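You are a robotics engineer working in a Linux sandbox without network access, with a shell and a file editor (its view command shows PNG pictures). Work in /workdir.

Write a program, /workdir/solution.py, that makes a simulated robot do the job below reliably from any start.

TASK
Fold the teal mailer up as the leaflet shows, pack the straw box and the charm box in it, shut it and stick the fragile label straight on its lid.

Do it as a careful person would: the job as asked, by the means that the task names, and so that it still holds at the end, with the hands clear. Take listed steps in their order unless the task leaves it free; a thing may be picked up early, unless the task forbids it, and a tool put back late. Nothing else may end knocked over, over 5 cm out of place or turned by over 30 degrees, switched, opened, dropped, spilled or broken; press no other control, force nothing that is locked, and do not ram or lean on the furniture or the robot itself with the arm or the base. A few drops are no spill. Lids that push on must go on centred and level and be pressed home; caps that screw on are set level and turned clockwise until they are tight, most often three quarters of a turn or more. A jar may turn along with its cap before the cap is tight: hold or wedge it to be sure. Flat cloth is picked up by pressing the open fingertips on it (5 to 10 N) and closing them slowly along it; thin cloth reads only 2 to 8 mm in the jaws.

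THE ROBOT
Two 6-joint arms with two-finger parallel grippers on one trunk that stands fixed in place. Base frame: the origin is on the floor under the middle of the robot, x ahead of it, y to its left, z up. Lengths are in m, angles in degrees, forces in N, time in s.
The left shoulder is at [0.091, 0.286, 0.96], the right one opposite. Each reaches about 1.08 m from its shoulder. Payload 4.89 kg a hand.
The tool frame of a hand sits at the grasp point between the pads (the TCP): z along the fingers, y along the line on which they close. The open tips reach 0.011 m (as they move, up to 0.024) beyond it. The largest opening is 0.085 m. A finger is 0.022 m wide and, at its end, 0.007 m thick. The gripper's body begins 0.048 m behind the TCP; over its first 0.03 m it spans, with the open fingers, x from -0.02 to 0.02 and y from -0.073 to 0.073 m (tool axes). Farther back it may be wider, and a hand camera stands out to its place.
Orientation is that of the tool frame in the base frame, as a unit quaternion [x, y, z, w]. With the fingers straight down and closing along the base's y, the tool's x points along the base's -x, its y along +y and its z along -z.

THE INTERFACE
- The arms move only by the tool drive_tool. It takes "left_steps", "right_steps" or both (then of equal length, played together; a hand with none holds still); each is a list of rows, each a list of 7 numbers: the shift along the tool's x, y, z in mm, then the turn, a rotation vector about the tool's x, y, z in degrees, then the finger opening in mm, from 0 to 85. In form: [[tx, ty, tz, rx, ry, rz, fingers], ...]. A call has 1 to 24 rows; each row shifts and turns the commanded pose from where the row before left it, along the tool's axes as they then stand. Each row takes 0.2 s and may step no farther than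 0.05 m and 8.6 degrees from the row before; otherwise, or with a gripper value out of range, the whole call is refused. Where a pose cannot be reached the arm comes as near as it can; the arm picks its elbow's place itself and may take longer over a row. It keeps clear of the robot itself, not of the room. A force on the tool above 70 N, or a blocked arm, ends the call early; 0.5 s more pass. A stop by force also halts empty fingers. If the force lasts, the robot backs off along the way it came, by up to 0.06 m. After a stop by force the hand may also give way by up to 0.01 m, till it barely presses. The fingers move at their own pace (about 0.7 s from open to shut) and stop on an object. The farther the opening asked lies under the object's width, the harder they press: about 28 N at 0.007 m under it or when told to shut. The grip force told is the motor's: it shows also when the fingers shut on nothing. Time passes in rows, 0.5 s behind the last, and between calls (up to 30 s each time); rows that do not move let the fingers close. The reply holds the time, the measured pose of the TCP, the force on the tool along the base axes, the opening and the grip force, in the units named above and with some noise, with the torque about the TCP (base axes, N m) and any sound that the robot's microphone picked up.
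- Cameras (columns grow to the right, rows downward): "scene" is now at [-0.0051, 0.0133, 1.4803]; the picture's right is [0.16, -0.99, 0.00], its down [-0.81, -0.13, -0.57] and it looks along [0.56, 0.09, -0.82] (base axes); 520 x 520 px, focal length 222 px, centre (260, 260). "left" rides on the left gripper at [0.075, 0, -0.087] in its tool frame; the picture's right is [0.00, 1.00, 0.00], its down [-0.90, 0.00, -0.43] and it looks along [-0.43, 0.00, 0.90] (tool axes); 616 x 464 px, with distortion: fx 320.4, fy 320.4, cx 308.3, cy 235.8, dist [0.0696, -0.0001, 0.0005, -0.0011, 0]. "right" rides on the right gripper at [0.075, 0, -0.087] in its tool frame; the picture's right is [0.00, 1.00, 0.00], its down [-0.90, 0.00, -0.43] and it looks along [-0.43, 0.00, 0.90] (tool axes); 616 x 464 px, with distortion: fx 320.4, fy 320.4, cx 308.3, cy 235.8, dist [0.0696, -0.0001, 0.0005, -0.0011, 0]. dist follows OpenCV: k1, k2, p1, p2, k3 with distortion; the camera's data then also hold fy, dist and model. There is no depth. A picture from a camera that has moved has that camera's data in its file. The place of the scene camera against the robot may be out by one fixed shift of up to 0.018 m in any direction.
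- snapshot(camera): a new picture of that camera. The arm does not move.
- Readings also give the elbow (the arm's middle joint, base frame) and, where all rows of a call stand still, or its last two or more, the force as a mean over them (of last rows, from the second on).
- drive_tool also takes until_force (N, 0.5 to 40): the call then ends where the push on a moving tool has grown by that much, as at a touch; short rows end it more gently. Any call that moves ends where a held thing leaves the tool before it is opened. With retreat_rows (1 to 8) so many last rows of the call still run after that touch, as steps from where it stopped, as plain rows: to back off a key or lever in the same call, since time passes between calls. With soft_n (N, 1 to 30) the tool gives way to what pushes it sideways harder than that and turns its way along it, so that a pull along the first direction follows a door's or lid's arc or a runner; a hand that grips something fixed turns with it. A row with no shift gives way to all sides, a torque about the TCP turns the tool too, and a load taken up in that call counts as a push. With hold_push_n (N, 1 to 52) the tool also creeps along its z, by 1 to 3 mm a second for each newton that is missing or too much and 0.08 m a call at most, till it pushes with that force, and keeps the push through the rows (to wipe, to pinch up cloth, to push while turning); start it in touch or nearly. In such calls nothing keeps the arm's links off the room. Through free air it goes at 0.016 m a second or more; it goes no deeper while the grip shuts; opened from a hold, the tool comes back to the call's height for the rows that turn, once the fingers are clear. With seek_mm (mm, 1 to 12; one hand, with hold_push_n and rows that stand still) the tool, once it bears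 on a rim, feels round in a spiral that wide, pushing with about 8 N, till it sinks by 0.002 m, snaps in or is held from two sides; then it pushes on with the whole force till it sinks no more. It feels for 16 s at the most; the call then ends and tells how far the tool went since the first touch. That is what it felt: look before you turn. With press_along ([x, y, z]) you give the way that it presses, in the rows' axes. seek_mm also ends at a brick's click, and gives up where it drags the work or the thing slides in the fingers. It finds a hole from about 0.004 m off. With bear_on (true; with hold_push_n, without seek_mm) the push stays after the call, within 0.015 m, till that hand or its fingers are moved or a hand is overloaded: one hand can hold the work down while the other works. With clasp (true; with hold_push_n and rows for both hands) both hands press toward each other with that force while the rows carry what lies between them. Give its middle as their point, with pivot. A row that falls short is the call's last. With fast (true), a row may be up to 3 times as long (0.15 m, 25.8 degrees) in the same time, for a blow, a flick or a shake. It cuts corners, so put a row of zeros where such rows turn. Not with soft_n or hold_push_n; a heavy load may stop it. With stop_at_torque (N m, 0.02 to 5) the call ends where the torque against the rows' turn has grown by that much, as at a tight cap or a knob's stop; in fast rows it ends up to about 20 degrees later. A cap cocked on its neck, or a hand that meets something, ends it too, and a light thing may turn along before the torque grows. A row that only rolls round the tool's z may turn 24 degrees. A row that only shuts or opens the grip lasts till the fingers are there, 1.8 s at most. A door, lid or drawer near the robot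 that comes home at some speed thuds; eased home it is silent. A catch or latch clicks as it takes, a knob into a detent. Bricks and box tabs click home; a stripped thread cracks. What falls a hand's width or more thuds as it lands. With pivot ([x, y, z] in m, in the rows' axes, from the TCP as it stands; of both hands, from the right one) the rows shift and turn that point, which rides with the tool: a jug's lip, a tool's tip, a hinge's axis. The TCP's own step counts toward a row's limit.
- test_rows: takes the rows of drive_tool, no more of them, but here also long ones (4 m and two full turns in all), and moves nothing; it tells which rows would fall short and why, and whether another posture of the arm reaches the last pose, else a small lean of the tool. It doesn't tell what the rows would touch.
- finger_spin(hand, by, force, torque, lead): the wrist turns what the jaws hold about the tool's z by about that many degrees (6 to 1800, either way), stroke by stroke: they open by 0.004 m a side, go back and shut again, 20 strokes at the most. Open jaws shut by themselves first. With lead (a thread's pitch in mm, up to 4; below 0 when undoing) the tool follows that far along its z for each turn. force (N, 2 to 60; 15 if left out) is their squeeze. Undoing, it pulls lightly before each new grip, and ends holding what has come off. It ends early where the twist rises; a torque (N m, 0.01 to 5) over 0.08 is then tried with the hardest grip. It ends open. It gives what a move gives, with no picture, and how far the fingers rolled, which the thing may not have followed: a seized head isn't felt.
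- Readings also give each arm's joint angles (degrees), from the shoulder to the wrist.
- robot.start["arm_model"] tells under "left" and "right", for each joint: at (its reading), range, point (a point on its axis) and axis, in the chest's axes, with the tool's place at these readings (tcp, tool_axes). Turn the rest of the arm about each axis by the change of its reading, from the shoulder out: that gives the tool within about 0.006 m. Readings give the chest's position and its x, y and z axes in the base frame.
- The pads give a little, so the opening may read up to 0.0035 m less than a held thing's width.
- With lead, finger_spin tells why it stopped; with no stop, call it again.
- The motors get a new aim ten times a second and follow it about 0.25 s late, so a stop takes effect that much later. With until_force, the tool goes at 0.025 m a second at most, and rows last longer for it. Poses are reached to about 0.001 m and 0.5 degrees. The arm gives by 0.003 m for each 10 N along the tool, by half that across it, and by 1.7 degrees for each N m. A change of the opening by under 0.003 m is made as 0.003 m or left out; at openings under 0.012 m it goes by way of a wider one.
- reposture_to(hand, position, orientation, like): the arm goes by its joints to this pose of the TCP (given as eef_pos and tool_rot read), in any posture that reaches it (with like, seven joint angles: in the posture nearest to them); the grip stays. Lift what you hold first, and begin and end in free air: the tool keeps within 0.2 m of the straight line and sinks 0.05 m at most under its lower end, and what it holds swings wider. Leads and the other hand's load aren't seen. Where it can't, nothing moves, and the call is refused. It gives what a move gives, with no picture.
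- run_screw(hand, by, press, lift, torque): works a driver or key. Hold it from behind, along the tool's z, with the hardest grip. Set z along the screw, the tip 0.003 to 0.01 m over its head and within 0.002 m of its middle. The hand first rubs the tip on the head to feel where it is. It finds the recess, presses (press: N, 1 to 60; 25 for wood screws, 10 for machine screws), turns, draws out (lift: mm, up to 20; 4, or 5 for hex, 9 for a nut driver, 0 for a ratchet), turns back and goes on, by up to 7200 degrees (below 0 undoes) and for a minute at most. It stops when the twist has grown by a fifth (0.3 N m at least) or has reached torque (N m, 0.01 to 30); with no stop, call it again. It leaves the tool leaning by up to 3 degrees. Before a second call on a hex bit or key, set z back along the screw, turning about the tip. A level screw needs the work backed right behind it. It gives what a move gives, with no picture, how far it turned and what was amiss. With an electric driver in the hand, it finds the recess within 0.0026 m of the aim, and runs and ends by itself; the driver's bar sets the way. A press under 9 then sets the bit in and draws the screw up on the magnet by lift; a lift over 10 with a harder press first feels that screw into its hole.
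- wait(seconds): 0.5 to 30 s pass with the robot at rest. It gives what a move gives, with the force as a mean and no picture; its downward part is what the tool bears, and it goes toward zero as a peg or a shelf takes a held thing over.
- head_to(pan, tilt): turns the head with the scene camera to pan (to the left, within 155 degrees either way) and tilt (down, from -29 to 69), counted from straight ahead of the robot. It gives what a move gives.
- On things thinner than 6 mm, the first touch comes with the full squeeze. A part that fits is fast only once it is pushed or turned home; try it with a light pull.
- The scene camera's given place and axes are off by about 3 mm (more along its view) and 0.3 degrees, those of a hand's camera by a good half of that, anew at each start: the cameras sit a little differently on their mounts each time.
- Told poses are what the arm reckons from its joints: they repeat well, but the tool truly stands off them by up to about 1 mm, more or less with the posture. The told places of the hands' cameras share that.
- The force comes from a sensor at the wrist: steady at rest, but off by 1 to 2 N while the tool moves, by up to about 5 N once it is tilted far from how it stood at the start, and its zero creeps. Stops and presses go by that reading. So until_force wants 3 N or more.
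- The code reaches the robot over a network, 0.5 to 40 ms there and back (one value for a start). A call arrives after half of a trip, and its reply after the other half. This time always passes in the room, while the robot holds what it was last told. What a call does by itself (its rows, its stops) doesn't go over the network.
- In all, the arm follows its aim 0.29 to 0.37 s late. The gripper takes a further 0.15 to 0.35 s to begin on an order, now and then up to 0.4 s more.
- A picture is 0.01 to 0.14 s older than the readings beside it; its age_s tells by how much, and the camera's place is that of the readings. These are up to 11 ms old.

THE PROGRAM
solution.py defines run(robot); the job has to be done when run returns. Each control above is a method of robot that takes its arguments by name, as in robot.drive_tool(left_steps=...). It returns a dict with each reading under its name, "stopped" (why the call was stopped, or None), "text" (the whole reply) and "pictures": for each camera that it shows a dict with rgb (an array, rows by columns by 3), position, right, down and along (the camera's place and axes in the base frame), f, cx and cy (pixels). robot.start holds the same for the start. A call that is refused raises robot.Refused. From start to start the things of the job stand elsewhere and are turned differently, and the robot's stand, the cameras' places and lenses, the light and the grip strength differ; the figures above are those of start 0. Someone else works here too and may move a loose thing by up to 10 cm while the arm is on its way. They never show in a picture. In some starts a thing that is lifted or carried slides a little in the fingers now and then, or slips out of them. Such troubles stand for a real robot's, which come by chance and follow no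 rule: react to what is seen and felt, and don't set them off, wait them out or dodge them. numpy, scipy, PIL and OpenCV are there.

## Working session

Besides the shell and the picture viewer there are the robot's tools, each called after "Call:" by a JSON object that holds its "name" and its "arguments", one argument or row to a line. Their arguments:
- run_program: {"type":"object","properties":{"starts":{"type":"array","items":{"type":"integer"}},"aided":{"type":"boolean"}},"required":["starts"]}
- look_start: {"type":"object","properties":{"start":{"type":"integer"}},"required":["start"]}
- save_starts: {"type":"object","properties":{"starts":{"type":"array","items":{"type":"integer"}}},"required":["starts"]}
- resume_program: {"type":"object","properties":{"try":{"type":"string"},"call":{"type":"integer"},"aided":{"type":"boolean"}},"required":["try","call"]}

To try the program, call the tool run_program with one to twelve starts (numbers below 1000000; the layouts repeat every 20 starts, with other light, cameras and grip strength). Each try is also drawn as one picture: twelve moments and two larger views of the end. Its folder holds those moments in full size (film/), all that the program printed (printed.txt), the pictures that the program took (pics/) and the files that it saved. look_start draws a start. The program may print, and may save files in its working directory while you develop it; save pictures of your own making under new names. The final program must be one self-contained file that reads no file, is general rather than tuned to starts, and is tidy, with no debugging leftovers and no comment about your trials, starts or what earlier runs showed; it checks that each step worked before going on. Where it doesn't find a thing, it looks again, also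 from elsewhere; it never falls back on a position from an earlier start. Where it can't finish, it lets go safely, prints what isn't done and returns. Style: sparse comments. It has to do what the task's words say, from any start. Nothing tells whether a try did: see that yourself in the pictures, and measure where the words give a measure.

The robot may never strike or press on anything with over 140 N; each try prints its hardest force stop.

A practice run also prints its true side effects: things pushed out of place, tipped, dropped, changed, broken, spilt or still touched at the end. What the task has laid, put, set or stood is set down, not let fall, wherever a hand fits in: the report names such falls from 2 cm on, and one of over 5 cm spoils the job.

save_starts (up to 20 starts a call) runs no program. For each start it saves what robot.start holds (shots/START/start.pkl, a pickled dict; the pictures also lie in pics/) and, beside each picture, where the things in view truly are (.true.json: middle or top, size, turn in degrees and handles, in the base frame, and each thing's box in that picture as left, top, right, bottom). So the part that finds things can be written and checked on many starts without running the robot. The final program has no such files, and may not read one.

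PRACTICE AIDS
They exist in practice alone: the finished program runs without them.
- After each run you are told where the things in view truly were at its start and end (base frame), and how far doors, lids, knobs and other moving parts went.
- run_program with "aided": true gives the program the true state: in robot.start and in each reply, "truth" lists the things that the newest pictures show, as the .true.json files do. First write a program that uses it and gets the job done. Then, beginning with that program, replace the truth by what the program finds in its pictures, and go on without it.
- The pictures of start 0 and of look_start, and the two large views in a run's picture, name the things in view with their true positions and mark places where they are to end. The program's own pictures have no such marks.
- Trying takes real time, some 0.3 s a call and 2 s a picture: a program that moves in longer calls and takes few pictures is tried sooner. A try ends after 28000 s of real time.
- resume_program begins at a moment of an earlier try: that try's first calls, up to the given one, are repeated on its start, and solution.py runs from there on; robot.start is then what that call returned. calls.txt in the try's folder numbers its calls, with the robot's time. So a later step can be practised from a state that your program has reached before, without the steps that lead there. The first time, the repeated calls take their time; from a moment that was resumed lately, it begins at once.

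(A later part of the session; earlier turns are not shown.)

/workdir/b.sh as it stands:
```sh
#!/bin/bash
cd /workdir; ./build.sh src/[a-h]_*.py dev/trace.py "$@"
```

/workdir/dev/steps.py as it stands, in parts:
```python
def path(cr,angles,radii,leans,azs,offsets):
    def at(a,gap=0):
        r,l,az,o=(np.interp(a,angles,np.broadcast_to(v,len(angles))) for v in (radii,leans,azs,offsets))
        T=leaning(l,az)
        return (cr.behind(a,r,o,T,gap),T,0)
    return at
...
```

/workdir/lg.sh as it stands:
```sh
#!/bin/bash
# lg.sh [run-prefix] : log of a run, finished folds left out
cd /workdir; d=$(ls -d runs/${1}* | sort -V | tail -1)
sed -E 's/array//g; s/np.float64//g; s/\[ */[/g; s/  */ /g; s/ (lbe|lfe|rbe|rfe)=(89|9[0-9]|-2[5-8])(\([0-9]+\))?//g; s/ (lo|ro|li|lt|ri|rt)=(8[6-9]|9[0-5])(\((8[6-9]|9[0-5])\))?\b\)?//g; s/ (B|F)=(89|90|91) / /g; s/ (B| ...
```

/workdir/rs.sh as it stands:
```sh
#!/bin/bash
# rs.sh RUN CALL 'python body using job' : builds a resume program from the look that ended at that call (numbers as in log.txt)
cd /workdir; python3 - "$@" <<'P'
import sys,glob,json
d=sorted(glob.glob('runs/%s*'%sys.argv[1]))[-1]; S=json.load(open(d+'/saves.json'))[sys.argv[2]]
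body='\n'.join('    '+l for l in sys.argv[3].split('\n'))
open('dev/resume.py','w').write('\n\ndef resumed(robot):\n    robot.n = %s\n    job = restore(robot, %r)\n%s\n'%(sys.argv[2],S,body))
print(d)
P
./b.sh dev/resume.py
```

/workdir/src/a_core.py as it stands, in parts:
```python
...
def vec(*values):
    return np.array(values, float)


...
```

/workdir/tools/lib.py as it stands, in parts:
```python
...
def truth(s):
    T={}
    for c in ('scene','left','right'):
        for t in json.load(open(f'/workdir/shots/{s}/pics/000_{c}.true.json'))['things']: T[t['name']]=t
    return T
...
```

```bash
cd /workdir && ./lg.sh 062_start11 | cut -c1-200 | grep -v "^$" | awk 'NR>25' | head -150; cat tools/lib.py | head -60
```

```text
#42 park:614 | l[-205 -55 199][0 0 0] w0 r[205 -55 200][2 1 0] w0 | [0 5 31] -0 t26 
#43 hold_floor:867 | l[-205 -54 199][0 0 0] w0 r[75 -47 160][1 1 -2] w20 | [0 5 31] -0 t26 B=26
#44 hold:648 | l[-205 -55 200][-1 0 1] w0 r[75 -47 16][2 1 -1] w20 | [0 -2 1] B=25
#45 hold:653 | l[-205 -55 200][-1 0 1] w0 r[75 -47 10][3 -3 15] w20 | [0 -1 1] B=25
#46 hold:655 | l[-205 -55 200][-1 0 1] w0 r[75 -47 10][1 -3 18] w20 | [0 -1 1] B=25
#49 LOOK fold_to:1335 moved [-0.1 0.1] 0.2 err [0 -1 1] sup ['205/207', '142/147', '40/41'] 1.1s | B=24
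#50 raise_back:881 | l[-219 170 199][-2 1 0] w0 r[75 -47 10][1 -2 18] w20 | [-1 -1 1] B=25
#51 raise_back:882 | l[-81 294 28][-5 4 2] w0 r[75 -47 10][3 -3 18] w20 | [0 -2 1] B=18 L=-2
#52 raise_back:883 | l[-75 -69 167][-2 2 0] w0 r[75 -47 10][3 -2 17] w20 | [1 -1 2] -1 t0 B=126 L=8 T=2
#53 wait | l[-75 -68 167][-2 2 1] w0 r[75 -47 10][3 -2 17] w20 | [1 -1 1] -1 t0 B=126 L=8 T=2
#54 raise_back:885 | l[-205 -55 200][-1 0 0] w0 r[75 -47 10][3 -1 17] w20 | [0 -1 1] -1 t0 B=67
#55 let_go:668 | l[-205 -54 199][-1 0 0] w0 r[75 -47 151][2 0 -2] w25 | [1 -1 1] -1 t0 B=67
#56 park:614 | l[-205 -55 200][-1 0 0] w0 r[205 -55 200][1 1 0] w0 | [1 -1 1] -1 t0 
#59 LOOK fold_to:1335 moved [0.7 0.1] -0.7 err [0 -1 1] -1 t0 sup ['253/254', '126/132', '127/131'] 1.5s | B=69(67) F=-2(1)
#60 fold_front:895 | l[-19 -2 140][-1 0 0] w0 r[28 -149 122][1 1 -1] w0 | [0 -1 1] -1 t0 B=67
#61 hold:648 | l[10 27 13][-2 0 0] w0 r[28 -149 122][1 1 -1] w0 | [0 -1 1] -1 t0 B=67
#62 hold:653 | l[11 27 8][-7 -3 20] w0 r[28 -149 122][1 1 -1] w0 | [0 0 1] B=66
#63 hold:655 | l[11 27 8][-3 2 27] w0 r[28 -150 122][1 0 -1] w0 | [0 0 1] B=66
#64 fold_front:897 | l[11 27 8][-2 1 27] w0 r[28 -150 -18][0 0 0] w0 | [0 0 1] -1 t0 B=66
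#65 fold_front:898 | l[11 27 8][-2 2 27] w0 r[62 -49 36][-1 -5 0] w0 | [0 0 1] B=66 F=127
 >> 66 stopped in row 8 (left hand): the force on the tool passed its limit at 70 N (the readings are from after the stop); the commanded pose is now the measured one
#66 fold_front:899 STOPPED | l[11 28 8][-2 -1 3] w0 r[62 -36 28][1 -1 4] w0 | [0 4 1] 1 t0 B=66 F=139 lfe=-11 rfe=-11
#66 TROUBLE Failed('stopped in row 8 (left hand): the force on the tool passed its limit at 70 N (the readings are from after the stop); the commanded pose is now the measured one') ['fold_front', 'go
#67 withdraw:680 | l[11 28 8][-2 2 3] w0 r[62 -57 71][0 0 -1] w0 | [1 12 1] 3 t0 B=64 F=73 lfe=-4 rfe=-4
#68 withdraw:681 | l[12 28 8][-2 1 3] w0 r[62 -56 201][0 0 -1] w0 | [1 12 1] 3 t0 B=64 F=73 lfe=-4 rfe=-4
#69 withdraw:675 | l[10 27 148][-1 0 0] w0 r[62 -56 200][0 0 -1] w0 | [0 12 1] 3 t0 B=64 F=73 lfe=-4 rfe=-4
#70 withdraw:681 | l[10 28 200][-2 1 0] w0 r[62 -56 200][0 0 -1] w0 | [0 12 1] 3 t0 B=64 F=73 lfe=-4 rfe=-4
#71 withdraw:683 | l[-205 -55 199][-1 1 0] w0 r[62 -56 200][0 0 -1] w0 | [0 12 1] 3 t0 F=73 lfe=-4 rfe=-4
#72 withdraw:683 | l[-205 -55 199][-1 1 1] w0 r[204 -54 198][1 0 0] w0 | [0 12 1] 3 t0 lfe=-4 rfe=-4
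#75 LOOK fold_to:1335 moved [0.8 12. ] 3.7 err [-1 0 1] sup ['283/291', '107/112', '111/115'] 2.5s | B=66 F=74(73) lfe=-4 rfe=-4
#76 fold_front:895 | l[-20 0 139][-2 0 0] w0 r[28 -147 120][0 0 -1] w0 | [-1 0 1] B=64 F=73 lfe=-4 rfe=-4
#77 hold:648 | l[10 28 13][-1 1 1] w0 r[29 -147 120][0 0 -1] w0 | [-1 0 1] B=64 F=73 lfe=-4 rfe=-4
#78 hold:653 | l[11 28 8][-8 -4 22] w0 r[28 -148 120][0 0 -1] w0 | [0 1 1] B=64 F=73 lfe=-4 rfe=-4
#79 hold:655 | l[11 28 8][-2 2 25] w0 r[28 -148 120][0 0 -1] w0 | [0 1 1] B=64 F=73 lfe=-4 rfe=-4
#80 fold_front:897 | l[11 28 8][-2 2 26] w0 r[29 -148 -20][1 0 -1] w0 | [0 1 1] B=64 F=73 lfe=-4 rfe=-4
#81 fold_front:898 | l[11 28 8][-2 2 26] w0 r[63 -47 33][1 -3 0] w0 | [0 1 1] B=64 F=130 lfe=-4 rfe=-4
#82 fold_front:899 | l[11 29 8][-1 5 25] w0 r[63 -33 19][1 -14 12] w0 | [0 1 1] B=64 F=153 lfe=-47 rfe=-47
#83 wait | l[11 29 8][-2 5 25] w0 r[62 -32 17][2 -10 8] w0 | [0 1 1] 1 t0 B=64 F=156 lfe=-62 rfe=-62
#84 fold_front:901 | l[11 29 8][-2 4 26] w0 r[205 -54 198][1 0 0] w0 | [0 1 1] 1 t0 B=64 F=92 lfe=-33 rfe=-33
#85 let_go:668 | l[10 28 148][-1 1 0] w0 r[205 -54 198][1 0 0] w0 | [0 1 1] 1 t0 B=64 F=92 lfe=-33 rfe=-33
#86 park:614 | l[-205 -55 199][-1 1 0] w0 r[205 -54 198][1 0 -1] w0 | [0 1 1] 1 t0 lfe=-33 rfe=-33
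#89 LOOK fold_to:1335 moved [0.7 1.3] 0.4 err [-1 0 1] sup ['280/286', '124/127', '124/128'] 2.5s | B=66 lfe=-31(-33) rfe=-32
#90 fold_back:914 | l[-121 -20 300][1 0 0] w0 r[222 -9 148][0 0 1] w71 | [-1 0 1] F=92 rfe=-33
#91 hold:648 | l[-121 -20 299][0 0 1] w0 r[220 0 6][1 1 0] w71 | [-1 0 1] B=64 F=92 rfe=-33
#92 hold:653 | l[-121 -21 300][0 0 1] w0 r[220 1 3][-1 -3 29] w73 | [-1 0 2] B=64 F=92 rfe=-33
#93 hold:655 | l[-121 -21 300][0 0 0] w0 r[220 1 3][0 -1 28] w73 | [-1 0 2] B=64 F=92 rfe=-33
#94 fold_back:917 | l[-1 216 188][1 0 1] w0 r[220 1 3][3 -1 28] w73 | [-1 0 2] B=64 rfe=-33
#95 fold_back:918 | l[0 40 49][0 1 3] w0 r[220 1 3][2 -2 28] w73 | [0 2 1] -1 t0 B=130 F=92 rfe=-33
#96 fold_back:919 | l[0 24 37][-4 10 31] w0 r[220 0 3][3 -2 27] w73 | [-1 -4 1] B=145 F=92 lbe=-15 rbe=-15 rfe=-33
#97 wait | l[0 18 27][-2 1 13] w0 r[220 0 3][3 -2 28] w73 | [-1 -4 1] B=156 lbe=-57 L=-5 rbe=-57 rfe=-33
#99 fold_back:921 | l[-151 61 300][0 0 0] w0 r[220 0 3][3 -2 28] w73 | [-1 -4 2] B=92 rfe=-33
#100 let_go:668 | l[-150 61 299][0 0 0] w0 r[220 0 142][1 1 -1] w76 | [-1 -3 1] B=92 rfe=-33
#101 park:614 | l[-205 -55 199][-1 1 1] w0 r[204 -54 198][2 0 -1] w0 | [-1 -3 1] lfe=-33 rfe=-33
#104 LOOK fold_to:1335 moved [-0. -3.7] 0.9 err [-1 0 1] sup ['282/290', '125/142', '135/143'] 2.3s | B=93(92) lfe=-31(-33) lw=-2 rfe=-32
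#105 pinch:660 | l[-44 -66 48][-1 1 0] w36 r[204 -53 198][1 0 0] w0 | [-1 0 1] B=92 lfe=-33 rfe=-33
#106 pinch:661 | l[-45 -66 37][-1 1 0] w36 r[204 -53 198][1 0 0] w0 | [-1 0 1] B=92 lfe=-33 rfe=-33
#107 pinch:663 | l[-44 -66 34][0 0 2] w3 r[204 -53 198][1 0 0] w0 | [-1 -1 1] 1 t0 F=92 lfe=-33 rfe=-33
#108 hold_front:938 | l[-44 -66 34][0 1 2] w3 r[204 -53 198][2 0 0] w0 | [-2 0 2] 1 t0 lfe=-33 rfe=-33
#109 fold_ear:955 | l[-44 -66 34][-1 0 1] w3 r[125 -113 29][1 0 0] w0 | [-2 0 2] 1 t0 lfe=-33 rfe=-33
#110 fold_ear:962 | l[-45 -66 34][-2 0 1] w3 r[61 -39 30][1 1 0] w0 | [-2 0 2] 1 t0 B=88 lfe=-33 rfe=162
#111 wait | l[-45 -66 34][-1 0 0] w3 r[61 -38 29][0 1 0] w0 | [-2 0 2] B=88 lfe=-33 rfe=162
#112 fold_ear:964 | l[-45 -66 34][-1 1 0] w3 r[204 -54 198][1 0 0] w0 | [-2 0 2] 1 t0 B=87 lfe=-33
#115 LOOK fold_to:1335 moved [-0.6 0.9] 0.2 err [-1 -1 2] sup ['180/207', '12/12', '108/123'] 1.6s | B=89(87) lfe=-32
#116 fold_ear:960 | l[-44 -67 34][-1 1 1] w3 r[121 125 14][2 0 0] w0 | [-1 -1 2] B=86 lfe=-33
#117 fold_ear:962 | l[-44 -67 34][-1 1 1] w3 r[56 43 12][2 -1 0] w0 | [-1 -1 2] B=86 lfe=-33 rbe=166
#118 wait | l[-44 -67 34][-1 1 1] w3 r[56 43 12][2 -1 -1] w0 | [-1 -1 2] B=85 lfe=-33 rbe=166
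#119 fold_ear:964 | l[-44 -67 34][-1 0 1] w3 r[204 -54 198][2 1 -1] w0 | [-1 -1 2] B=84 lfe=-33
#122 LOOK fold_to:1335 moved [0.4 0.1] -0.1 err [-2 -1 2] sup ['187/211', '12/12', '101/115'] 1.3s | B=85 lfe=-33
#123 let_go:668 | l[-44 -66 157][-1 1 0] w36 r[204 -53 198][2 0 -1] w0 | [-1 -1 1] B=84 lfe=-33
#124 park:614 | l[-205 -55 199][0 1 0] w0 r[204 -53 198][1 0 0] w0 | [-1 -1 1] lfe=-33
#127 LOOK hold_front:933 moved [-0. 0.] 0.0 err [-1 -1 1] sup ['281/288', '113/129', '106/125'] 0.8s | B=85 F=92(90) lfe=-33
#128 pinch:660 | l[-204 -55 199][0 1 0] w0 r[45 -66 45][2 0 0] w36 | [-1 -1 1] B=84 lfe=-33
#129 pinch:661 | l[-204 -55 199][0 1 0] w0 r[45 -66 35][2 0 0] w36 | [-1 -1 1] B=84 lfe=-33
#130 pinch:663 | l[-204 -55 199][0 1 0] w0 r[44 -66 34][2 -2 8] w3 | [-1 -1 1] B=83 F=92 lfe=-33
#131 hold_front:938 | l[-205 -55 199][0 1 0] w0 r[45 -66 34][-1 0 8] w3 | [-1 -1 2] B=83 lfe=-33
#132 fold_ear:955 | l[-125 -113 31][0 0 1] w0 r[46 -66 34][5 0 8] w3 | [1 0 2] B=83 lfe=-33
#133 fold_ear:962 | l[-60 -38 32][0 1 1] w0 r[45 -66 34][3 0 6] w3 | [-1 -1 2] B=83 lfe=163
#134 wait | l[-61 -38 32][0 1 0] w0 r[45 -66 34][2 -1 9] w3 | [-1 -1 1] B=83 lfe=163
#135 fold_ear:964 | l[-205 -55 200][0 1 0] w0 r[45 -66 33][2 0 6] w3 | [0 0 2] B=83
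#138 LOOK fold_to:1335 moved [0.1 0.3] 0.2 err [-1 0 2] sup ['196/199', '116/118', '16/19'] 1.5s | B=85(83) lw=-2
#139 fold_ear:960 | l[-121 125 17][-2 1 1] w0 r[45 -67 33][1 0 6] w3 | [-1 0 2] B=83
#140 fold_ear:962 | l[-56 43 15][0 1 2] w0 r[45 -66 33][1 1 6] w3 | [0 0 2] -1 t0 B=86 lbe=165
#141 wait | l[-56 43 16][0 1 2] w0 r[45 -67 33][2 1 6] w3 | [0 0 2] -1 t0 B=84 lbe=165
#142 fold_ear:964 | l[-204 -55 200][-1 1 0] w0 r[45 -67 33][0 1 6] w3 | [-1 0 2] B=83
#145 LOOK fold_to:1335 moved [0.1 0. ] 0.0 err [-1 0 2] sup ['200/203', '111/113', '15/18'] 1.8s | B=84
#146 pry:1019 | l[-261 -55 4][0 0 1] w0 r[45 -67 33][2 0 7] w3 | [-1 0 1] B=83
#147 pry:1021 | l[-261 -54 0][0 -1 4] w0 r[45 -67 33][1 1 6] w3 | [-1 0 2] B=83
#148 pry:1024 | l[-252 -54 -1][-13 0 5] w0 r[47 -67 33][9 0 6] w3 | [2 0 1] B=83
#149 pry:1030 | l[-252 -54 0][-15 0 6] w0 r[47 -67 33][11 0 6] w3 | [2 0 2] B=83
#150 pry:1031 | l[-222 -54 48][-2 0 2] w0 r[46 -67 33][8 0 5] w3 | [1 0 1] -1 t0 B=83 li=46 lt=14
#151 wait | l[-222 -54 48][-2 0 2] w0 r[46 -67 33][7 0 6] w3 | [1 0 1] -1 t0 B=83 li=46 lt=14
#152 pry:1033 | l[-205 -55 200][0 1 1] w0 r[45 -67 33][4 -1 7] w3 | [0 0 1] B=83
#155 LOOK fold_to:1335 moved [0.4 -0.1] -0.1 err [0 -1 2] sup ['195/201', '108/111', '15/18'] 1.2s | B=83 li=26(46) lt=0(14)
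#156 roll_side:1062 | l[-234 -6 9][-2 1 1] w0 r[44 -66 33][0 0 6] w3 | [-1 0 2] B=83 li=24
#157 roll_side:1063 | l[-88 -5 96][-3 2 3] w0 r[44 -66 33][1 1 4] w3 | [0 0 1] -1 t0 B=83 li=41 lt=10
#158 roll_side:1064 | l[-110 -5 74][-3 2 3] w32 r[44 -66 33][2 1 5] w3 | [0 0 1] -1 t0 B=83 li=34 lt=7
#159 roll_side:1067 | l[-100 -5 64][-3 3 7] w29 r[44 -66 33][3 1 6] w3 | [0 0 1] -1 t0 B=83 li=46 lt=34
#160 roll_side:1067 | l[-100 -5 56][-1 0 6] w22 r[44 -66 33][3 1 6] w3 | [0 0 1] -1 t0 B=83 li=48 lt=74
#161 roll_side:1067 | l[-93 -5 45][-1 2 3] w40 r[45 -66 33][4 0 6] w3 | [0 0 1] -1 t0 B=83 li=41 lt=75
#162 roll_side:1067 | l[-86 -5 32][-1 2 3] w55 r[45 -66 33][4 0 6] w3 | [0 0 1] -1 t0 B=83 li=43 lt=77
#163 roll_side:1067 | l[-96 -5 24][0 2 2] w26 r[45 -67 33][6 0 6] w3 | [1 0 1] -1 t0 B=84 li=73 lt=84
#164 roll_side:1068 | l[-98 -5 23][1 0 1] w28 r[44 -67 33][3 0 5] w3 | [0 0 1] -1 t0 B=85 li=70
#165 roll_side:1069 | l[-105 -6 25][1 0 1] w15 r[43 -67 33][0 0 6] w3 | [-1 -1 2] B=85 li=105 lt=70
#166 roll_side:1070 | l[-106 -6 24][-2 0 4] w9 r[44 -67 33][3 0 5] w3 | [0 -1 1] B=85 li=111 lt=69
#167 roll_side:1073 | l[-106 -6 24][0 0 1] w13 r[44 -67 33][2 -1 6] w3 | [0 -1 2] B=85 li=110 lt=69
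#168 seat_side:1079 | l[-106 29 23][0 1 2] w13 r[44 -67 33][2 -1 6] w3 | [-1 -1 2] B=85 li=110 lt=69
#169 seat_side:1081 | l[-104 29 13][-3 -1 35] w13 r[44 -67 33][1 2 4] w3 | [-1 -1 1] B=85 li=110 lt=69
#170 seat_side:1082 | l[-106 29 13][-6 1 32] w10 r[44 -67 33][3 1 5] w3 | [-1 -1 1] B=85 li=109 lt=71
#171 seat_side:1083 | l[-106 29 14][0 2 4] w10 r[44 -67 33][2 1 5] w3 | [0 0 1] B=85 li=101 lt=78
 >> 172 heard: click, click
#172 seat_side:1081 | l[-104 28 11][-3 -1 39] w13 r[44 -67 33][3 1 5] w3 | [0 -1 1] B=87
#173 seat_side:1082 | l[-106 28 11][-5 -2 40] w10 r[44 -67 33][2 2 3] w3 | [0 -1 1] B=88
#174 seat_side:1083 | l[-106 28 11][-1 0 5] w10 r[44 -67 33][4 0 6] w3 | [0 0 1] B=88
#175 seat_side:1086 | l[-205 -55 200][0 0 0] w0 r[44 -67 33][1 0 7] w3 | [-1 -1 2] B=88
#176 let_go:668 | l[-205 -55 200][0 0 0] w0 r[44 -65 155][2 0 -1] w36 | [-1 -1 1] B=88
#177 park:614 | l[-205 -55 200][0 1 0] w0 r[204 -54 197][2 1 -1] w0 | [-1 -1 1]
#180 LOOK fold_sides:1388 moved [0.2 -0.2] -0.1 err [-1 -1 1] sup ['277/283', '63/68', '99/111'] 0.9s | F=90(86)(93)
#181 pinch:660 | l[-105 0 79][1 0 1] w26 r[204 -54 197][1 1 -1] w0 | [-1 -1 1] B=88
#182 pinch:661 | l[-105 0 37][0 0 1] w26 r[204 -54 197][1 1 0] w0 | [-1 -1 1] B=88
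#183 pinch:663 | l[-104 0 37][-1 -2 12] w10 r[204 -54 197][1 1 -1] w0 | [1 0 1] B=88
#184 pry:1019 | l[-104 0 37][-1 -3 13] w10 r[261 -1 1][1 0 0] w0 | [1 0 1] B=88
#185 pry:1021 | l[-104 0 37][0 0 10] w10 r[261 -1 0][1 -2 8] w0 | [1 0 1] B=88
#186 pry:1024 | l[-107 1 37][-7 -1 11] w10 r[252 0 0][13 -1 2] w0 | [-2 0 1] B=88
#187 pry:1030 | l[-108 1 37][-9 0 8] w10 r[252 -1 0][15 0 3] w0 | [-2 0 2] B=88
#188 pry:1031 | l[-108 1 37][-10 0 8] w10 r[224 0 51][11 -2 11] w0 | [-3 0 1] B=88 ri=48 rt=7
#189 wait | l[-108 1 37][-11 1 9] w10 r[224 0 51][11 -1 10] w0 | [-3 0 1] B=88 ri=50 rt=6
#190 pry:1033 | l[-105 1 37][-3 1 9] w10 r[204 -54 197][1 1 0] w0 | [0 0 1] B=88 ri=25
#193 LOOK fold_to:1335 moved [1. 1.1] 0.4 err [-1 -1 1] sup ['184/193', '18/19', '105/110'] 1.4s | F=90(93) ri=28(25) rt=0(6)
 >> 194 stopped in row 14 (right hand): the force on the tool passed its limit at 95 N (the readings are from after the stop); the commanded pose is now the measured on
#194 roll_side:1062 STOPPED | l[-106 1 37][1 0 1] w10 r[277 -4 62][2 -3 6] w0 | [-1 -1 2] B=88 ri=25
#194 TROUBLE Failed('stopped in row 14 (right hand): the force on the tool passed its limit at 95 N (the readings are from after the stop); the commanded pose is now the measured one') ['lock_side', '
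#195 withdraw:680 | l[-106 0 37][0 0 1] w10 r[311 -4 97][2 0 -2] w0 | [0 -1 2] B=88 ri=25
#196 withdraw:681 | l[-106 0 37][0 0 1] w10 r[312 -4 201][3 0 -2] w0 | [0 -1 2] B=88
#197 withdraw:675 | l[-106 0 149][0 0 0] w26 r[312 -4 200][3 0 -2] w0 | [-1 -3 1] -1 t0 B=88 ri=25
#198 withdraw:681 | l[-106 0 200][1 0 0] w26 r[312 -4 200][3 0 -1] w0 | [-1 -3 1] -1 t0 B=88 ri=25
#199 withdraw:683 | l[-205 -55 200][-1 1 1] w0 r[312 -4 200][2 1 -1] w0 | [-1 -3 1] -1 t0 ri=25
#200 withdraw:683 | l[-205 -56 200][-1 1 0] w0 r[206 -55 200][2 0 0] w0 | [-1 -3 1] -1 t0 ri=25
#200 TROUBLE Failed('the right side is not locked (stopped in row 14 (right hand): the force on the tool passed its limit at 95 N (the readings are from after the stop); the commanded pose is now the 
#201 withdraw:680 | l[-221 -60 247][-1 1 0] w0 r[206 -55 200][2 0 0] w0 | [-1 -3 1] -1 t0 ri=25
#202 withdraw:681 | l[-221 -60 247][-1 1 0] w0 r[206 -55 200][2 1 0] w0 | [-1 -3 1] -1 t0 ri=25
#203 withdraw:680 | l[-221 -60 247][-1 1 0] w0 r[224 -60 247][1 0 0] w0 | [-1 -3 1] -1 t0 ri=25
#204 withdraw:681 | l[-221 -60 247][-1 1 0] w0 r[224 -60 247][1 0 0] w0 | [-1 -3 1] -1 t0 ri=25
#205 withdraw:683 | l[-205 -55 200][0 0 2] w0 r[224 -60 247][1 0 0] w0 | [-1 -3 1] -1 t0 ri=25
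#206 withdraw:683 | l[-205 -55 200][-1 0 1] w0 r[206 -55 200][2 0 0] w0 | [-1 -3 1] -1 t0 ri=25
mounts [([-0.6, 11.2, 0.3, -0.2, -0. , -0. ]), ([-0.6, 0.4, 1.4, -0.1, 0.1, -0.2]), ([0.2, 0.6, 2.7, -0.1, -0.1, 0.1])]
import sys,json,pickle,time,glob
src=''.join(open('/workdir/src/'+f).read() for f in ('a_core.py','b_card.py','c_sight.py'))
exec(src)
from PIL import Image
np.set_printoptions(suppress=True,precision=1,linewidth=200)
def hands_of(d):
    out=[]
    for h in HANDS:
        R=Rotation.from_quat(d[h+'_tool_rot']).as_matrix(); o=1000*d[h+'_gripper_width']; out.append((1000*vec(*d[h+'_eef_pos'])+R[:,2]*tip_length(o),R,o))
    return out
def truth(s):
    T={}
    for c in ('scene','left','right'):
        for t in json.load(open(f'/workdir/shots/{s}/pics/000_{c}.true.json'))['things']: T[t['name']]=t
    return T
def load(f,mount=None,opening=0):
    p=json.load(open(f.replace('.png','.json'))); p['rgb']=np.array(Image.open(f).convert('RGB')); hands=[]
    if 'dist' in p:
        A=np.column_stack([p[k] for k in ('right','down','along')]); R=A@np.array([[0,-.903,-.429],[1,0,0],[0,-.429,.903]]).T
        hands=[(1000*vec(*p['position'])-R@vec(75,0,-87-tip_length(opening)),R,opening)]
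    return View(p,Camera('dist' in p),hands)
def draw(view,card,scale=1):
    im=np.clip(view.rgb*(0.6+0.4*view.clear[...,None]),0,255).astype('u1'); im=cv2.resize(im,None,fx=scale,fy=scale,interpolation=cv2.INTER_CUBIC)
    _,pt,px,n=card.edges(view)
    if len(px):
        ok=view.nearest_steps(pt,px,n,2)[1]
        for p,o in zip(px,ok): cv2.circle(im,tuple(int(v) for v in ((p+0.5)*scale-0.5)*16),16,(255,255,0) if o else (255,0,0),-1,cv2.LINE_AA,4)
    return im
def sheet(ims,cols,out='/workdir/view/a.png'):
    h=max(i.shape[0] for i in ims); w=max(i.shape[1] for i in ims); W=np.zeros((h*((len(ims)+cols-1)//cols),w*cols,3),'u1')
    for k,i in enumerate(ims): W[k//cols*h:k//cols*h+i.shape[0],k%cols*w:k%cols*w+i.shape[1]]=i
    Image.fromarray(W).save(out)
```

```bash
cd /workdir && cat > tools/lay.py <<'E'
import sys; sys.path.insert(0,'/workdir/tools')
exec(open('/workdir/tools/lib.py').read())
for f in ('d_job.py','e_place.py','f_fold.py','g_pack.py','h_main.py'): exec(open('/workdir/src/'+f).read())
for s in range(20):
    T=truth(s)
    if s==0: print([ (k,v.get('size')) for k,v in T.items() if 'mailer ' not in k])
    print(s,' | '.join('%s %s %.0f'%(k[:8],np.round(1000*vec(*v['centre'])[:2]).astype(int),v.get('yaw',0)) for k,v in T.items() if 'mailer ' not in k and 'centre' in v))
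E
python3 tools/lay.py; cat tools/loc.py | head -30; ./lg.sh 062_start6 | sed -n '/pry:/,/roll_side:1068/p' | head -30
```

```text
[('teal mailer', [0.216, 0.133, 0.003]), ('straw box', [0.15, 0.045, 0.018]), ('charm box', [0.07, 0.05, 0.02]), ('fragile label', [0.09, 0.09, 0.0]), ('label feeder', [0.12, 0.118, 0.075])]
0 teal mai [733  76] -67 | straw bo [725 464] -110 | charm bo [823 427] -103 | fragile  [ 782 -246] -106 | label fe [ 819 -257] -106
1 teal mai [563  28] -76 | straw bo [581 426] -95 | charm bo [663 394] -95 | fragile  [ 637 -301] -88 | label fe [ 674 -300] -88
2 teal mai [711  32] -53 | straw bo [717 426] -75 | charm bo [816 376] -94 | fragile  [ 786 -310] -91 | label fe [ 824 -311] -91
3 teal mai [591   1] -119 | straw bo [566 287] -103 | charm bo [653 298] -100 | fragile  [ 638 -398] -97
4 teal mai [634  23] -63 | straw bo [635 314] -94 | charm bo [715 318] -95 | fragile  [ 678 -409] -104
5 teal mai [706  31] -64 | straw bo [680 402] -81 | charm bo [793 376] -118 | fragile  [ 747 -333] -86 | label fe [ 785 -330] -86
6 teal mai [547 -10] -60 | straw bo [523 354] -92 | charm bo [628 352] -81 | fragile  [ 578 -358] -76 | label fe [ 615 -349] -76
7 teal mai [ 768 -139] -23 | straw bo [660 310] -90 | charm bo [770 290] -90 | fragile  [ 722 -410] -90 | teal t-s [903 490] 0 | label fe [ 760 -410] -90
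8 teal mai [696 -21] -52 | straw bo [665 379] -69 | charm bo [787 348] -104 | fragile  [ 724 -361] -66 | label fe [ 759 -346] -66 | teal t-s [903 539] 0
9 teal mai [671  25] -83 | straw bo [688 370] -77 | charm bo [789 320] -86 | fragile  [ 742 -390] -83 | label fe [ 780 -386] -83
10 teal mai [615  34] -86 | straw bo [575 396] -69 | charm bo [681 387] -96 | fragile  [ 612 -296] -103 | label fe [ 649 -305] -103
11 teal mai [559 -88] -92 | straw bo [583 241] -104 | charm bo [674 220] -96 | fragile  [ 596 -451] -75 | label fe [ 632 -441] -75
12 teal mai [573 -19] -99 | straw bo [635 299] -102 | charm bo [740 297] -88 | fragile  [ 673 -436] -77
13 teal mai [644 -22] -159 | straw bo [623 331] -102 | charm bo [733 280] -75 | fragile  [ 693 -417] -81 | label fe [ 730 -411] -81
14 teal mai [ 705 -138] -112 | straw bo [660 268] -96 | charm bo [789 211] -66 | fragile  [ 695 -460] -101 | label fe [ 732 -468] -101
15 teal mai [664 -10] -97 | straw bo [663 371] -106 | charm bo [761 339] -115 | fragile  [ 707 -349] -88 | label fe [ 745 -348] -88
16 teal mai [697 -58] -110 | straw bo [688 284] -93 | charm bo [760 261] -96 | fragile  [ 714 -431] -93 | teal t-s [903 489] 0
17 teal mai [769  -3] -23 | straw bo [727 433] -87 | charm bo [849 391] -115 | fragile  [ 756 -328] -83 | label fe [ 793 -324] -83
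18 teal mai [ 670 -127] -109 | straw bo [665 253] -73 | charm bo [771 263] -84 | fragile  [ 726 -495] -64 | label fe [ 760 -478] -64 | teal t-s [903 439] 0
19 teal mai [719 -37] -127 | straw bo [637 347] -74 | charm bo [744 370] -95 | fragile  [ 692 -360] -106 | label fe [ 728 -370] -106 | teal t-s [853 539] 0
exec(open('/workdir/tools/replay.py').read())
def test(v,T,tag,z=740):
    out=[]
    for name in THINGS:
        t=T.get(name if name!='label' else 'fragile label')
        if not t: continue
        c=1000*vec(*t['centre']); p=v.project(c)
        if not (v.local(c)[2]>0 and 20<p[0]<v.rgb.shape[1]-20 and 20<p[1]<v.rgb.shape[0]-20 and v.clear[int(p[1]),int(p[0])]): continue
        f=locate(v,name,c[2]-THINGS[name][1][2]/2)
        out.append((name[0],None if f is None else (np.round(f.origin[:2]-c[:2]).astype(int).tolist(),round(wrap(f.yaw-t['yaw'],90)))))
    return out
if sys.argv[1]=='starts':
    for s in range(20): print(s,*[(c[0],test(load(f'/workdir/shots/{s}/pics/000_{c}.png',opening=85),truth(s),s)) for c in ('scene','left','right')])
else:
    for r in sys.argv[1:]:
        for x in shots(r):
            if 'look' not in x and x['camera']!='scene':
                o=test(view_of(x),x['truth'],0)
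                if o: print(r,x['n'],x['camera'],o)
#131 pry:1019 | l[-261 -53 5][-1 0 0] w0 r[44 -67 36][0 -2 10] w3 | [1 -1 1] B=84
#132 pry:1021 | l[-261 -54 0][0 0 0] w0 r[44 -67 36][1 -2 9] w3 | [1 -1 1] B=84
#133 pry:1024 | l[-251 -53 0][-12 0 3] w0 r[46 -67 36][6 -1 9] w3 | [3 -1 1] B=84
#134 pry:1030 | l[-250 -53 0][-15 0 2] w0 r[47 -67 36][10 -1 10] w3 | [4 0 1] B=84
#135 pry:1031 | l[-223 -53 51][-11 -2 11] w0 r[48 -67 36][12 -1 10] w3 | [5 0 2] B=84 li=48 lt=7
#136 wait | l[-223 -53 51][-11 -2 11] w0 r[47 -67 36][13 -1 10] w3 | [5 0 2] B=84 li=50 lt=5
#137 pry:1033 | l[-205 -56 201][-1 0 0] w0 r[44 -67 36][1 0 8] w3 | [1 -1 2] B=84
#140 LOOK fold_to:1335 moved [0.9 0.2] 0.0 err [0 -1 1] sup ['184/195', '99/112', '16/19'] 1.2s | B=85 li=26(50) lt=0(5)
#141 roll_side:1062 | l[-234 -6 9][-1 -1 1] w0 r[43 -68 36][-1 0 8] w3 | [0 -1 2] B=84 li=25
#142 roll_side:1063 | l[-87 -6 97][-2 1 3] w0 r[43 -68 36][0 -1 9] w3 | [0 -1 1] li=57 lo=77 lt=12
#143 roll_side:1064 | l[-110 -5 75][-2 -1 4] w31 r[43 -68 36][2 -1 9] w3 | [0 -1 1] B=84 li=111 lo=40 lt=12
#144 roll_side:1067 | l[-100 -5 64][-4 -1 6] w32 r[44 -68 36][1 0 7] w3 | [1 -1 1] B=84 lbe=112 lfe=109 li=110 lo=54 lt=9
#145 roll_side:1067 | l[-99 -5 63][-2 -4 22] w24 r[44 -68 36][1 1 7] w3 | [1 -1 1] B=84 lbe=114 lfe=106 li=110 lo=56 lt=9
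#146 roll_side:1067 | l[-92 -5 60][0 -4 36] w49 r[44 -68 36][3 1 8] w3 | [1 -1 1] B=85 lbe=121 lfe=117 li=110 lo=57 lt=8
#147 roll_side:1067 | l[-94 -5 49][-12 -1 23] w85 r[44 -68 36][3 -1 8] w3 | [1 -1 1] B=84 li=110 lo=51 lt=9
#148 roll_side:1067 | l[-99 -5 41][-1 1 9] w86 r[44 -68 36][3 -1 9] w3 | [1 -1 1] B=85 li=110 lo=50 lt=9
#149 roll_side:1068 | l[-98 -5 41][-6 1 9] w87 r[44 -68 36][3 -1 9] w3 | [1 -1 1] B=85 lbe=111 lfe=111 li=110 lo=54 lt=8
```

```bash
cd /workdir && sed -n '58,68p' runs/062_start11/calls.txt | cut -c1-200; ./rs.sh 062_start11 59 'at = wedge(Crease((0, -66.5, 1.5), -Y, 65.5, 104), (0, 60, 80, 115, 160), (28, 28, 40, 62, 62), (15, 15, 16, 18, 14), (28, 20, 20, 25, 25))
axes = leaning(30, -90)
job.go({"left": ((-20, 0, 140), axes, 0), "right": moved(at(0, 15), 140 * Z)})
job.hold("left", (10, 28), axes, 0, 28, lean=-5 * Y)
job.go({"right": [moved(at(0, 15), 25 * Z), at(0, 15)]}, step=25)
job.go({"right": [at(0, 5), at(0), *arc(at, 0, 30, 5), *arc(at, 30, 130)]})
for w in arc(at, 130, 163, 4):
    job.go({"right": w}); job.view("right")'
```

```text
58 92.5 s snapshot
59 92.6 s snapshot
60 96.5 s drive_tool
61 98.1 s drive_tool
62 99.3 s drive_tool
63 100.1 s drive_tool
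64 101.9 s drive_tool
65 106.1 s drive_tool
66 108.2 s drive_tool
67 109.6 s drive_tool
68 111.4 s drive_tool
runs/062_start11
```

Call:
{"name": "resume_program", "arguments": {
  "try": "062_start11",
  "call": 59,
  "aided": true
}}

```text
start 11: the program ran to its end; ended at 113 s after 24 calls; force stops 0; side effects: order box is still touched; order box front is still touched; picture: runs/063_start11/film.png
truly, at the start (base frame, m): teal mailer middle [0.559, -0.088, 0.741], turned -92.0 degrees; straw box middle [0.583, 0.241, 0.749], turned -104.0 degrees; teal mailer inside top [0.563, -0.089, 0.743], turned -92.0 degrees; charm box middle [0.674, 0.22, 0.75], turned -96.0 degrees; fragile label middle [0.596, -0.451, 0.815], turned -75.0 degrees; label feeder middle [0.632, -0.441, 0.777], turned -75.0 degrees; teal mailer right inner wall middle [0.55, -0.3, 0.741], turned to 0.0 degrees (shut 90.0, open 0.0); teal mailer right wall top middle [0.551, -0.265, 0.741], turned to 0.0 degrees (shut 90.0, open 0.0); teal mailer right back ear middle [0.651, -0.227, 0.741], turned to 0.0 degrees (shut 90.0, open 0.0); teal mailer right outer wall middle [0.553, -0.229, 0.741], turned to 0.0 degrees (shut 90.0, open 0.0); teal mailer left inner wall middle [0.567, 0.124, 0.741], turned to 0.0 degrees (shut 90.0, open 0.0); teal mailer left wall top middle [0.566, 0.088, 0.741], turned to 0.0 degrees (shut 90.0, open 0.0); teal mailer left outer wall middle [0.564, 0.052, 0.741], turned to 0.0 degrees (shut 90.0, open 0.0); teal mailer right lid wing middle [0.751, -0.218, 0.741], turned to 0.0 degrees (shut 90.0, open 0.0); teal mailer left front ear middle [0.466, 0.05, 0.741], turned to -0.0 degrees (shut 90.0, open 0.0); teal mailer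 right front ear middle [0.455, -0.219, 0.741], turned to -0.0 degrees (shut 90.0, open 0.0)
truly, at the end (base frame, m): teal mailer middle [0.52, -0.088, 0.741], turned -90.0 degrees; straw box middle [0.583, 0.241, 0.749], turned -104.0 degrees; teal mailer inside top [0.524, -0.088, 0.743], turned -90.0 degrees; charm box middle [0.674, 0.22, 0.75], turned -96.0 degrees; fragile label middle [0.596, -0.451, 0.815], turned -75.0 degrees; teal mailer back wall middle [0.6, -0.089, 0.771], turned to 66.5 degrees (shut 90.0, open 0.0); teal mailer right front ear middle [0.47, -0.212, 0.776], turned to -50.0 degrees (shut 90.0, open 0.0); teal mailer front wall middle [0.482, -0.088, 0.756], turned to 153.0 degrees (shut 90.0, open 0.0); teal mailer right outer wall middle [0.519, -0.229, 0.742], turned to 0.1 degrees (shut 90.0, open 0.0); teal mailer right wall top middle [0.519, -0.265, 0.742], turned to 0.0 degrees (shut 90.0, open 0.0); teal mailer lid middle [0.637, -0.089, 0.861], turned to 0.9 degrees (shut 90.0, open 0.0); teal mailer right back ear middle [0.598, -0.223, 0.77], turned to 0.0 degrees (shut 90.0, open 0.0); teal mailer left back ear middle [0.6, 0.046, 0.77], turned to 0.0 degrees (shut 90.0, open 0.0); teal mailer left front ear middle [0.472, 0.036, 0.776], turned to -50.0 degrees (shut 90.0, open 0.0); teal mailer left outer wall middle [0.521, 0.053, 0.741], turned to 0.0 degrees (shut 90.0, open 0.0); teal mailer right inner wall middle [0.519, -0.3, 0.742], turned to 0.0 degrees (shut 90.0, open 0.0)
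truly, parts that move: teal mailer right inner wall turns from 90 (shut) to 0 (open) degrees: 0 at the start, 0 to 0 on the way, 0 at the end; teal mailer right wall top turns from 90 (shut) to 0 (open) degrees: 0 at the start, 0 to 0 on the way, 0 at the end; teal mailer right back ear turns from 90 (shut) to 0 (open) degrees: 0 at the start, 0 to 0 on the way, 0 at the end; teal mailer right outer wall turns from 90 (shut) to 0 (open) degrees: 0 at the start, 0 to 2.5 on the way, 0.1 at the end; teal mailer left inner wall turns from 90 (shut) to 0 (open) degrees: 0 at the start, 0 to 0 on the way, -0 at the end; teal mailer left wall top turns from 90 (shut) to 0 (open) degrees: 0 at the start, 0 to 0 on the way, -0 at the end; teal mailer left outer wall turns from 90 (shut) to 0 (open) degrees: 0 at the start, 0 to 2.4 on the way, 0 at the end; teal mailer right lid wing turns from 90 (shut) to 0 (open) degrees: 0 at the start, 0 to 0.1 on the way, 0.1 at the end
```

```bash
cd /workdir && ./lg.sh 063 | head -20; for s in 6 17; do ./lg.sh 062_start$s | grep -E "fold_front|fold_back" ; done; ./lg.sh 058 | grep -E "fold_front|fold_back"
```

```text
#60 resumed:1531 | l[-20 -2 140][-1 0 0] w0 r[29 -149 122][0 1 -1] w0 | [0 -1 1] -1 t0 B=67
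#61 hold:648 | l[11 26 13][-1 0 1] w0 r[29 -149 122][0 1 -1] w0 | [0 -1 1] -1 t0 B=67
#62 hold:653 | l[11 26 8][-8 -4 21] w0 r[28 -149 123][0 1 -1] w0 | [0 0 1] B=67
#63 hold:655 | l[11 27 8][-2 1 25] w0 r[28 -149 123][0 1 -1] w0 | [0 0 1] B=67
#64 resumed:1533 | l[11 27 8][-2 1 25] w0 r[28 -150 -18][1 0 -1] w0 | [0 0 1] B=67
#65 resumed:1534 | l[11 27 8][-2 2 25] w0 r[62 -49 36][-1 -4 1] w0 | [0 0 1] B=66 F=127
#66 resumed:1536 | l[11 27 8][-2 2 25] w0 r[62 -46 34][-1 -3 1] w0 | [0 0 1] B=66 F=131
#68 resumed:1536 | l[11 27 8][-1 2 24] w0 r[62 -43 33][-1 -3 1] w0 | [0 0 1] B=66 F=134
#70 resumed:1536 | l[11 27 8][-2 2 24] w0 r[62 -41 31][1 -7 2] w0 | [0 0 1] B=66 F=137 lfe=-3 rfe=-3
#72 resumed:1536 | l[11 27 8][-2 2 25] w0 r[62 -40 29][2 -8 5] w0 | [0 0 1] B=66 F=140 lfe=-9 rfe=-9
#74 resumed:1536 | l[11 27 8][-1 3 24] w0 r[62 -38 27][2 -10 6] w0 | [0 0 1] B=66 F=143 lfe=-16 rfe=-16
#76 resumed:1536 | l[11 27 8][-2 3 24] w0 r[62 -37 25][3 -12 7] w0 | [0 0 1] B=66 F=145 lfe=-23 rfe=-23
#78 resumed:1536 | l[11 27 8][-2 3 24] w0 r[62 -35 24][3 -13 9] w0 | [0 0 1] B=66 F=148 lfe=-29 rfe=-29
#80 resumed:1536 | l[11 27 8][-2 4 24] w0 r[62 -34 22][3 -13 9] w0 | [0 0 1] B=66 F=150 lfe=-37 rfe=-37
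#82 resumed:1536 | l[11 27 8][-2 4 24] w0 r[62 -33 20][2 -10 7] w0 | [0 0 1] B=66 F=153 lfe=-50 rfe=-50
mounts [([-0.6, 11.2, 0.3, -0.2, -0. , -0. ]), ([-0.6, 0.4, 1.4, -0.1, 0.1, -0.2]), ([0.2, 0.6, 2.7, -0.1, -0.1, 0.1])]
#61 fold_front:895 | l[-19 -2 140][-1 0 1] w0 r[28 -149 122][0 0 1] w0 | [0 -2 1] B=67
#65 fold_front:897 | l[11 27 8][-1 1 27] w0 r[27 -149 -18][0 0 1] w0 | [1 -2 1] B=66
#66 fold_front:898 | l[11 27 8][-1 2 26] w0 r[61 -48 36][-2 -3 2] w0 | [1 -2 1] B=66 F=128
#67 fold_front:899 | l[11 28 8][-1 4 26] w0 r[62 -34 21][1 -15 13] w0 | [1 -1 1] B=66 F=151 lfe=-42 rfe=-42
#69 fold_front:901 | l[11 28 8][-1 3 27] w0 r[204 -55 200][0 -1 1] w0 | [1 -1 1] B=66 lfe=-31 rfe=-31
#75 fold_back:914 | l[-120 -21 300][0 0 0] w0 r[222 -10 150][0 0 0] w70 | [1 -1 1] rfe=-31
#79 fold_back:917 | l[1 207 194][0 0 1] w0 r[219 0 3][0 -2 27] w74 | [1 -1 2] B=66 rfe=-31
#80 fold_back:918 | l[0 39 49][0 1 2] w0 r[219 0 3][0 -2 26] w74 | [1 -1 1] B=129 rfe=-31
#81 fold_back:919 | l[1 22 37][-4 10 31] w0 r[219 0 3][1 -3 26] w74 | [1 -6 1] 1 t0 B=145 lbe=-15 rbe=-15 rfe=-31
#84 fold_back:921 | l[-150 59 301][0 1 0] w0 r[219 0 3][1 -3 26] w74 | [1 -6 2] 1 t0 B=92 rfe=-31
#75 fold_front:895 | l[-20 -1 140][0 0 1] w0 r[28 -148 121][-2 0 0] w0 | [0 -1 1] B=67
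#79 fold_front:897 | l[10 27 7][0 2 26] w0 r[28 -149 -19][-2 0 0] w0 | [0 -1 1] B=67
#80 fold_front:898 | l[10 27 7][-1 3 26] w0 r[61 -48 36][-2 -4 1] w0 | [0 0 1] B=67 F=128
#81 fold_front:899 | l[10 27 7][-1 4 24] w0 r[61 -32 23][1 -13 13] w0 | [0 1 1] 1 t0 B=66 F=149 lfe=-34 rfe=-34
#83 fold_front:901 | l[10 28 7][-1 3 26] w0 r[204 -55 199][-1 0 0] w0 | [0 2 1] 1 t0 B=66
#89 fold_back:914 | l[-120 -20 300][0 0 -1] w0 r[221 -9 149][0 0 0] w70 | [0 0 1]
#93 fold_back:917 STOPPED | l[0 147 299][0 0 0] w0 r[219 1 3][1 -3 26] w75 | [0 0 2] B=66
#93 TROUBLE Failed('a pose is out of reach') ['fold_back', 'go', 'drive']
#103 fold_back:914 | l[-120 -20 300][0 0 -1] w0 r[221 -9 149][0 0 0] w71 | [0 0 2]
#107 fold_back:917 STOPPED | l[-1 148 300][0 0 0] w0 r[219 1 3][1 -3 26] w74 | [0 0 2] B=66
#107 TROUBLE Failed('a pose is out of reach') ['fold_back', 'go', 'drive']
#117 fold_back:914 | l[-121 -20 300][0 0 -1] w0 r[221 -10 149][1 0 0] w70 | [0 -1 1]
#121 fold_back:917 STOPPED | l[-1 146 300][0 0 0] w0 r[219 1 3][1 -2 25] w74 | [0 -1 2] B=66
#121 TROUBLE Failed('a pose is out of reach') ['fold_back', 'go', 'drive']
```

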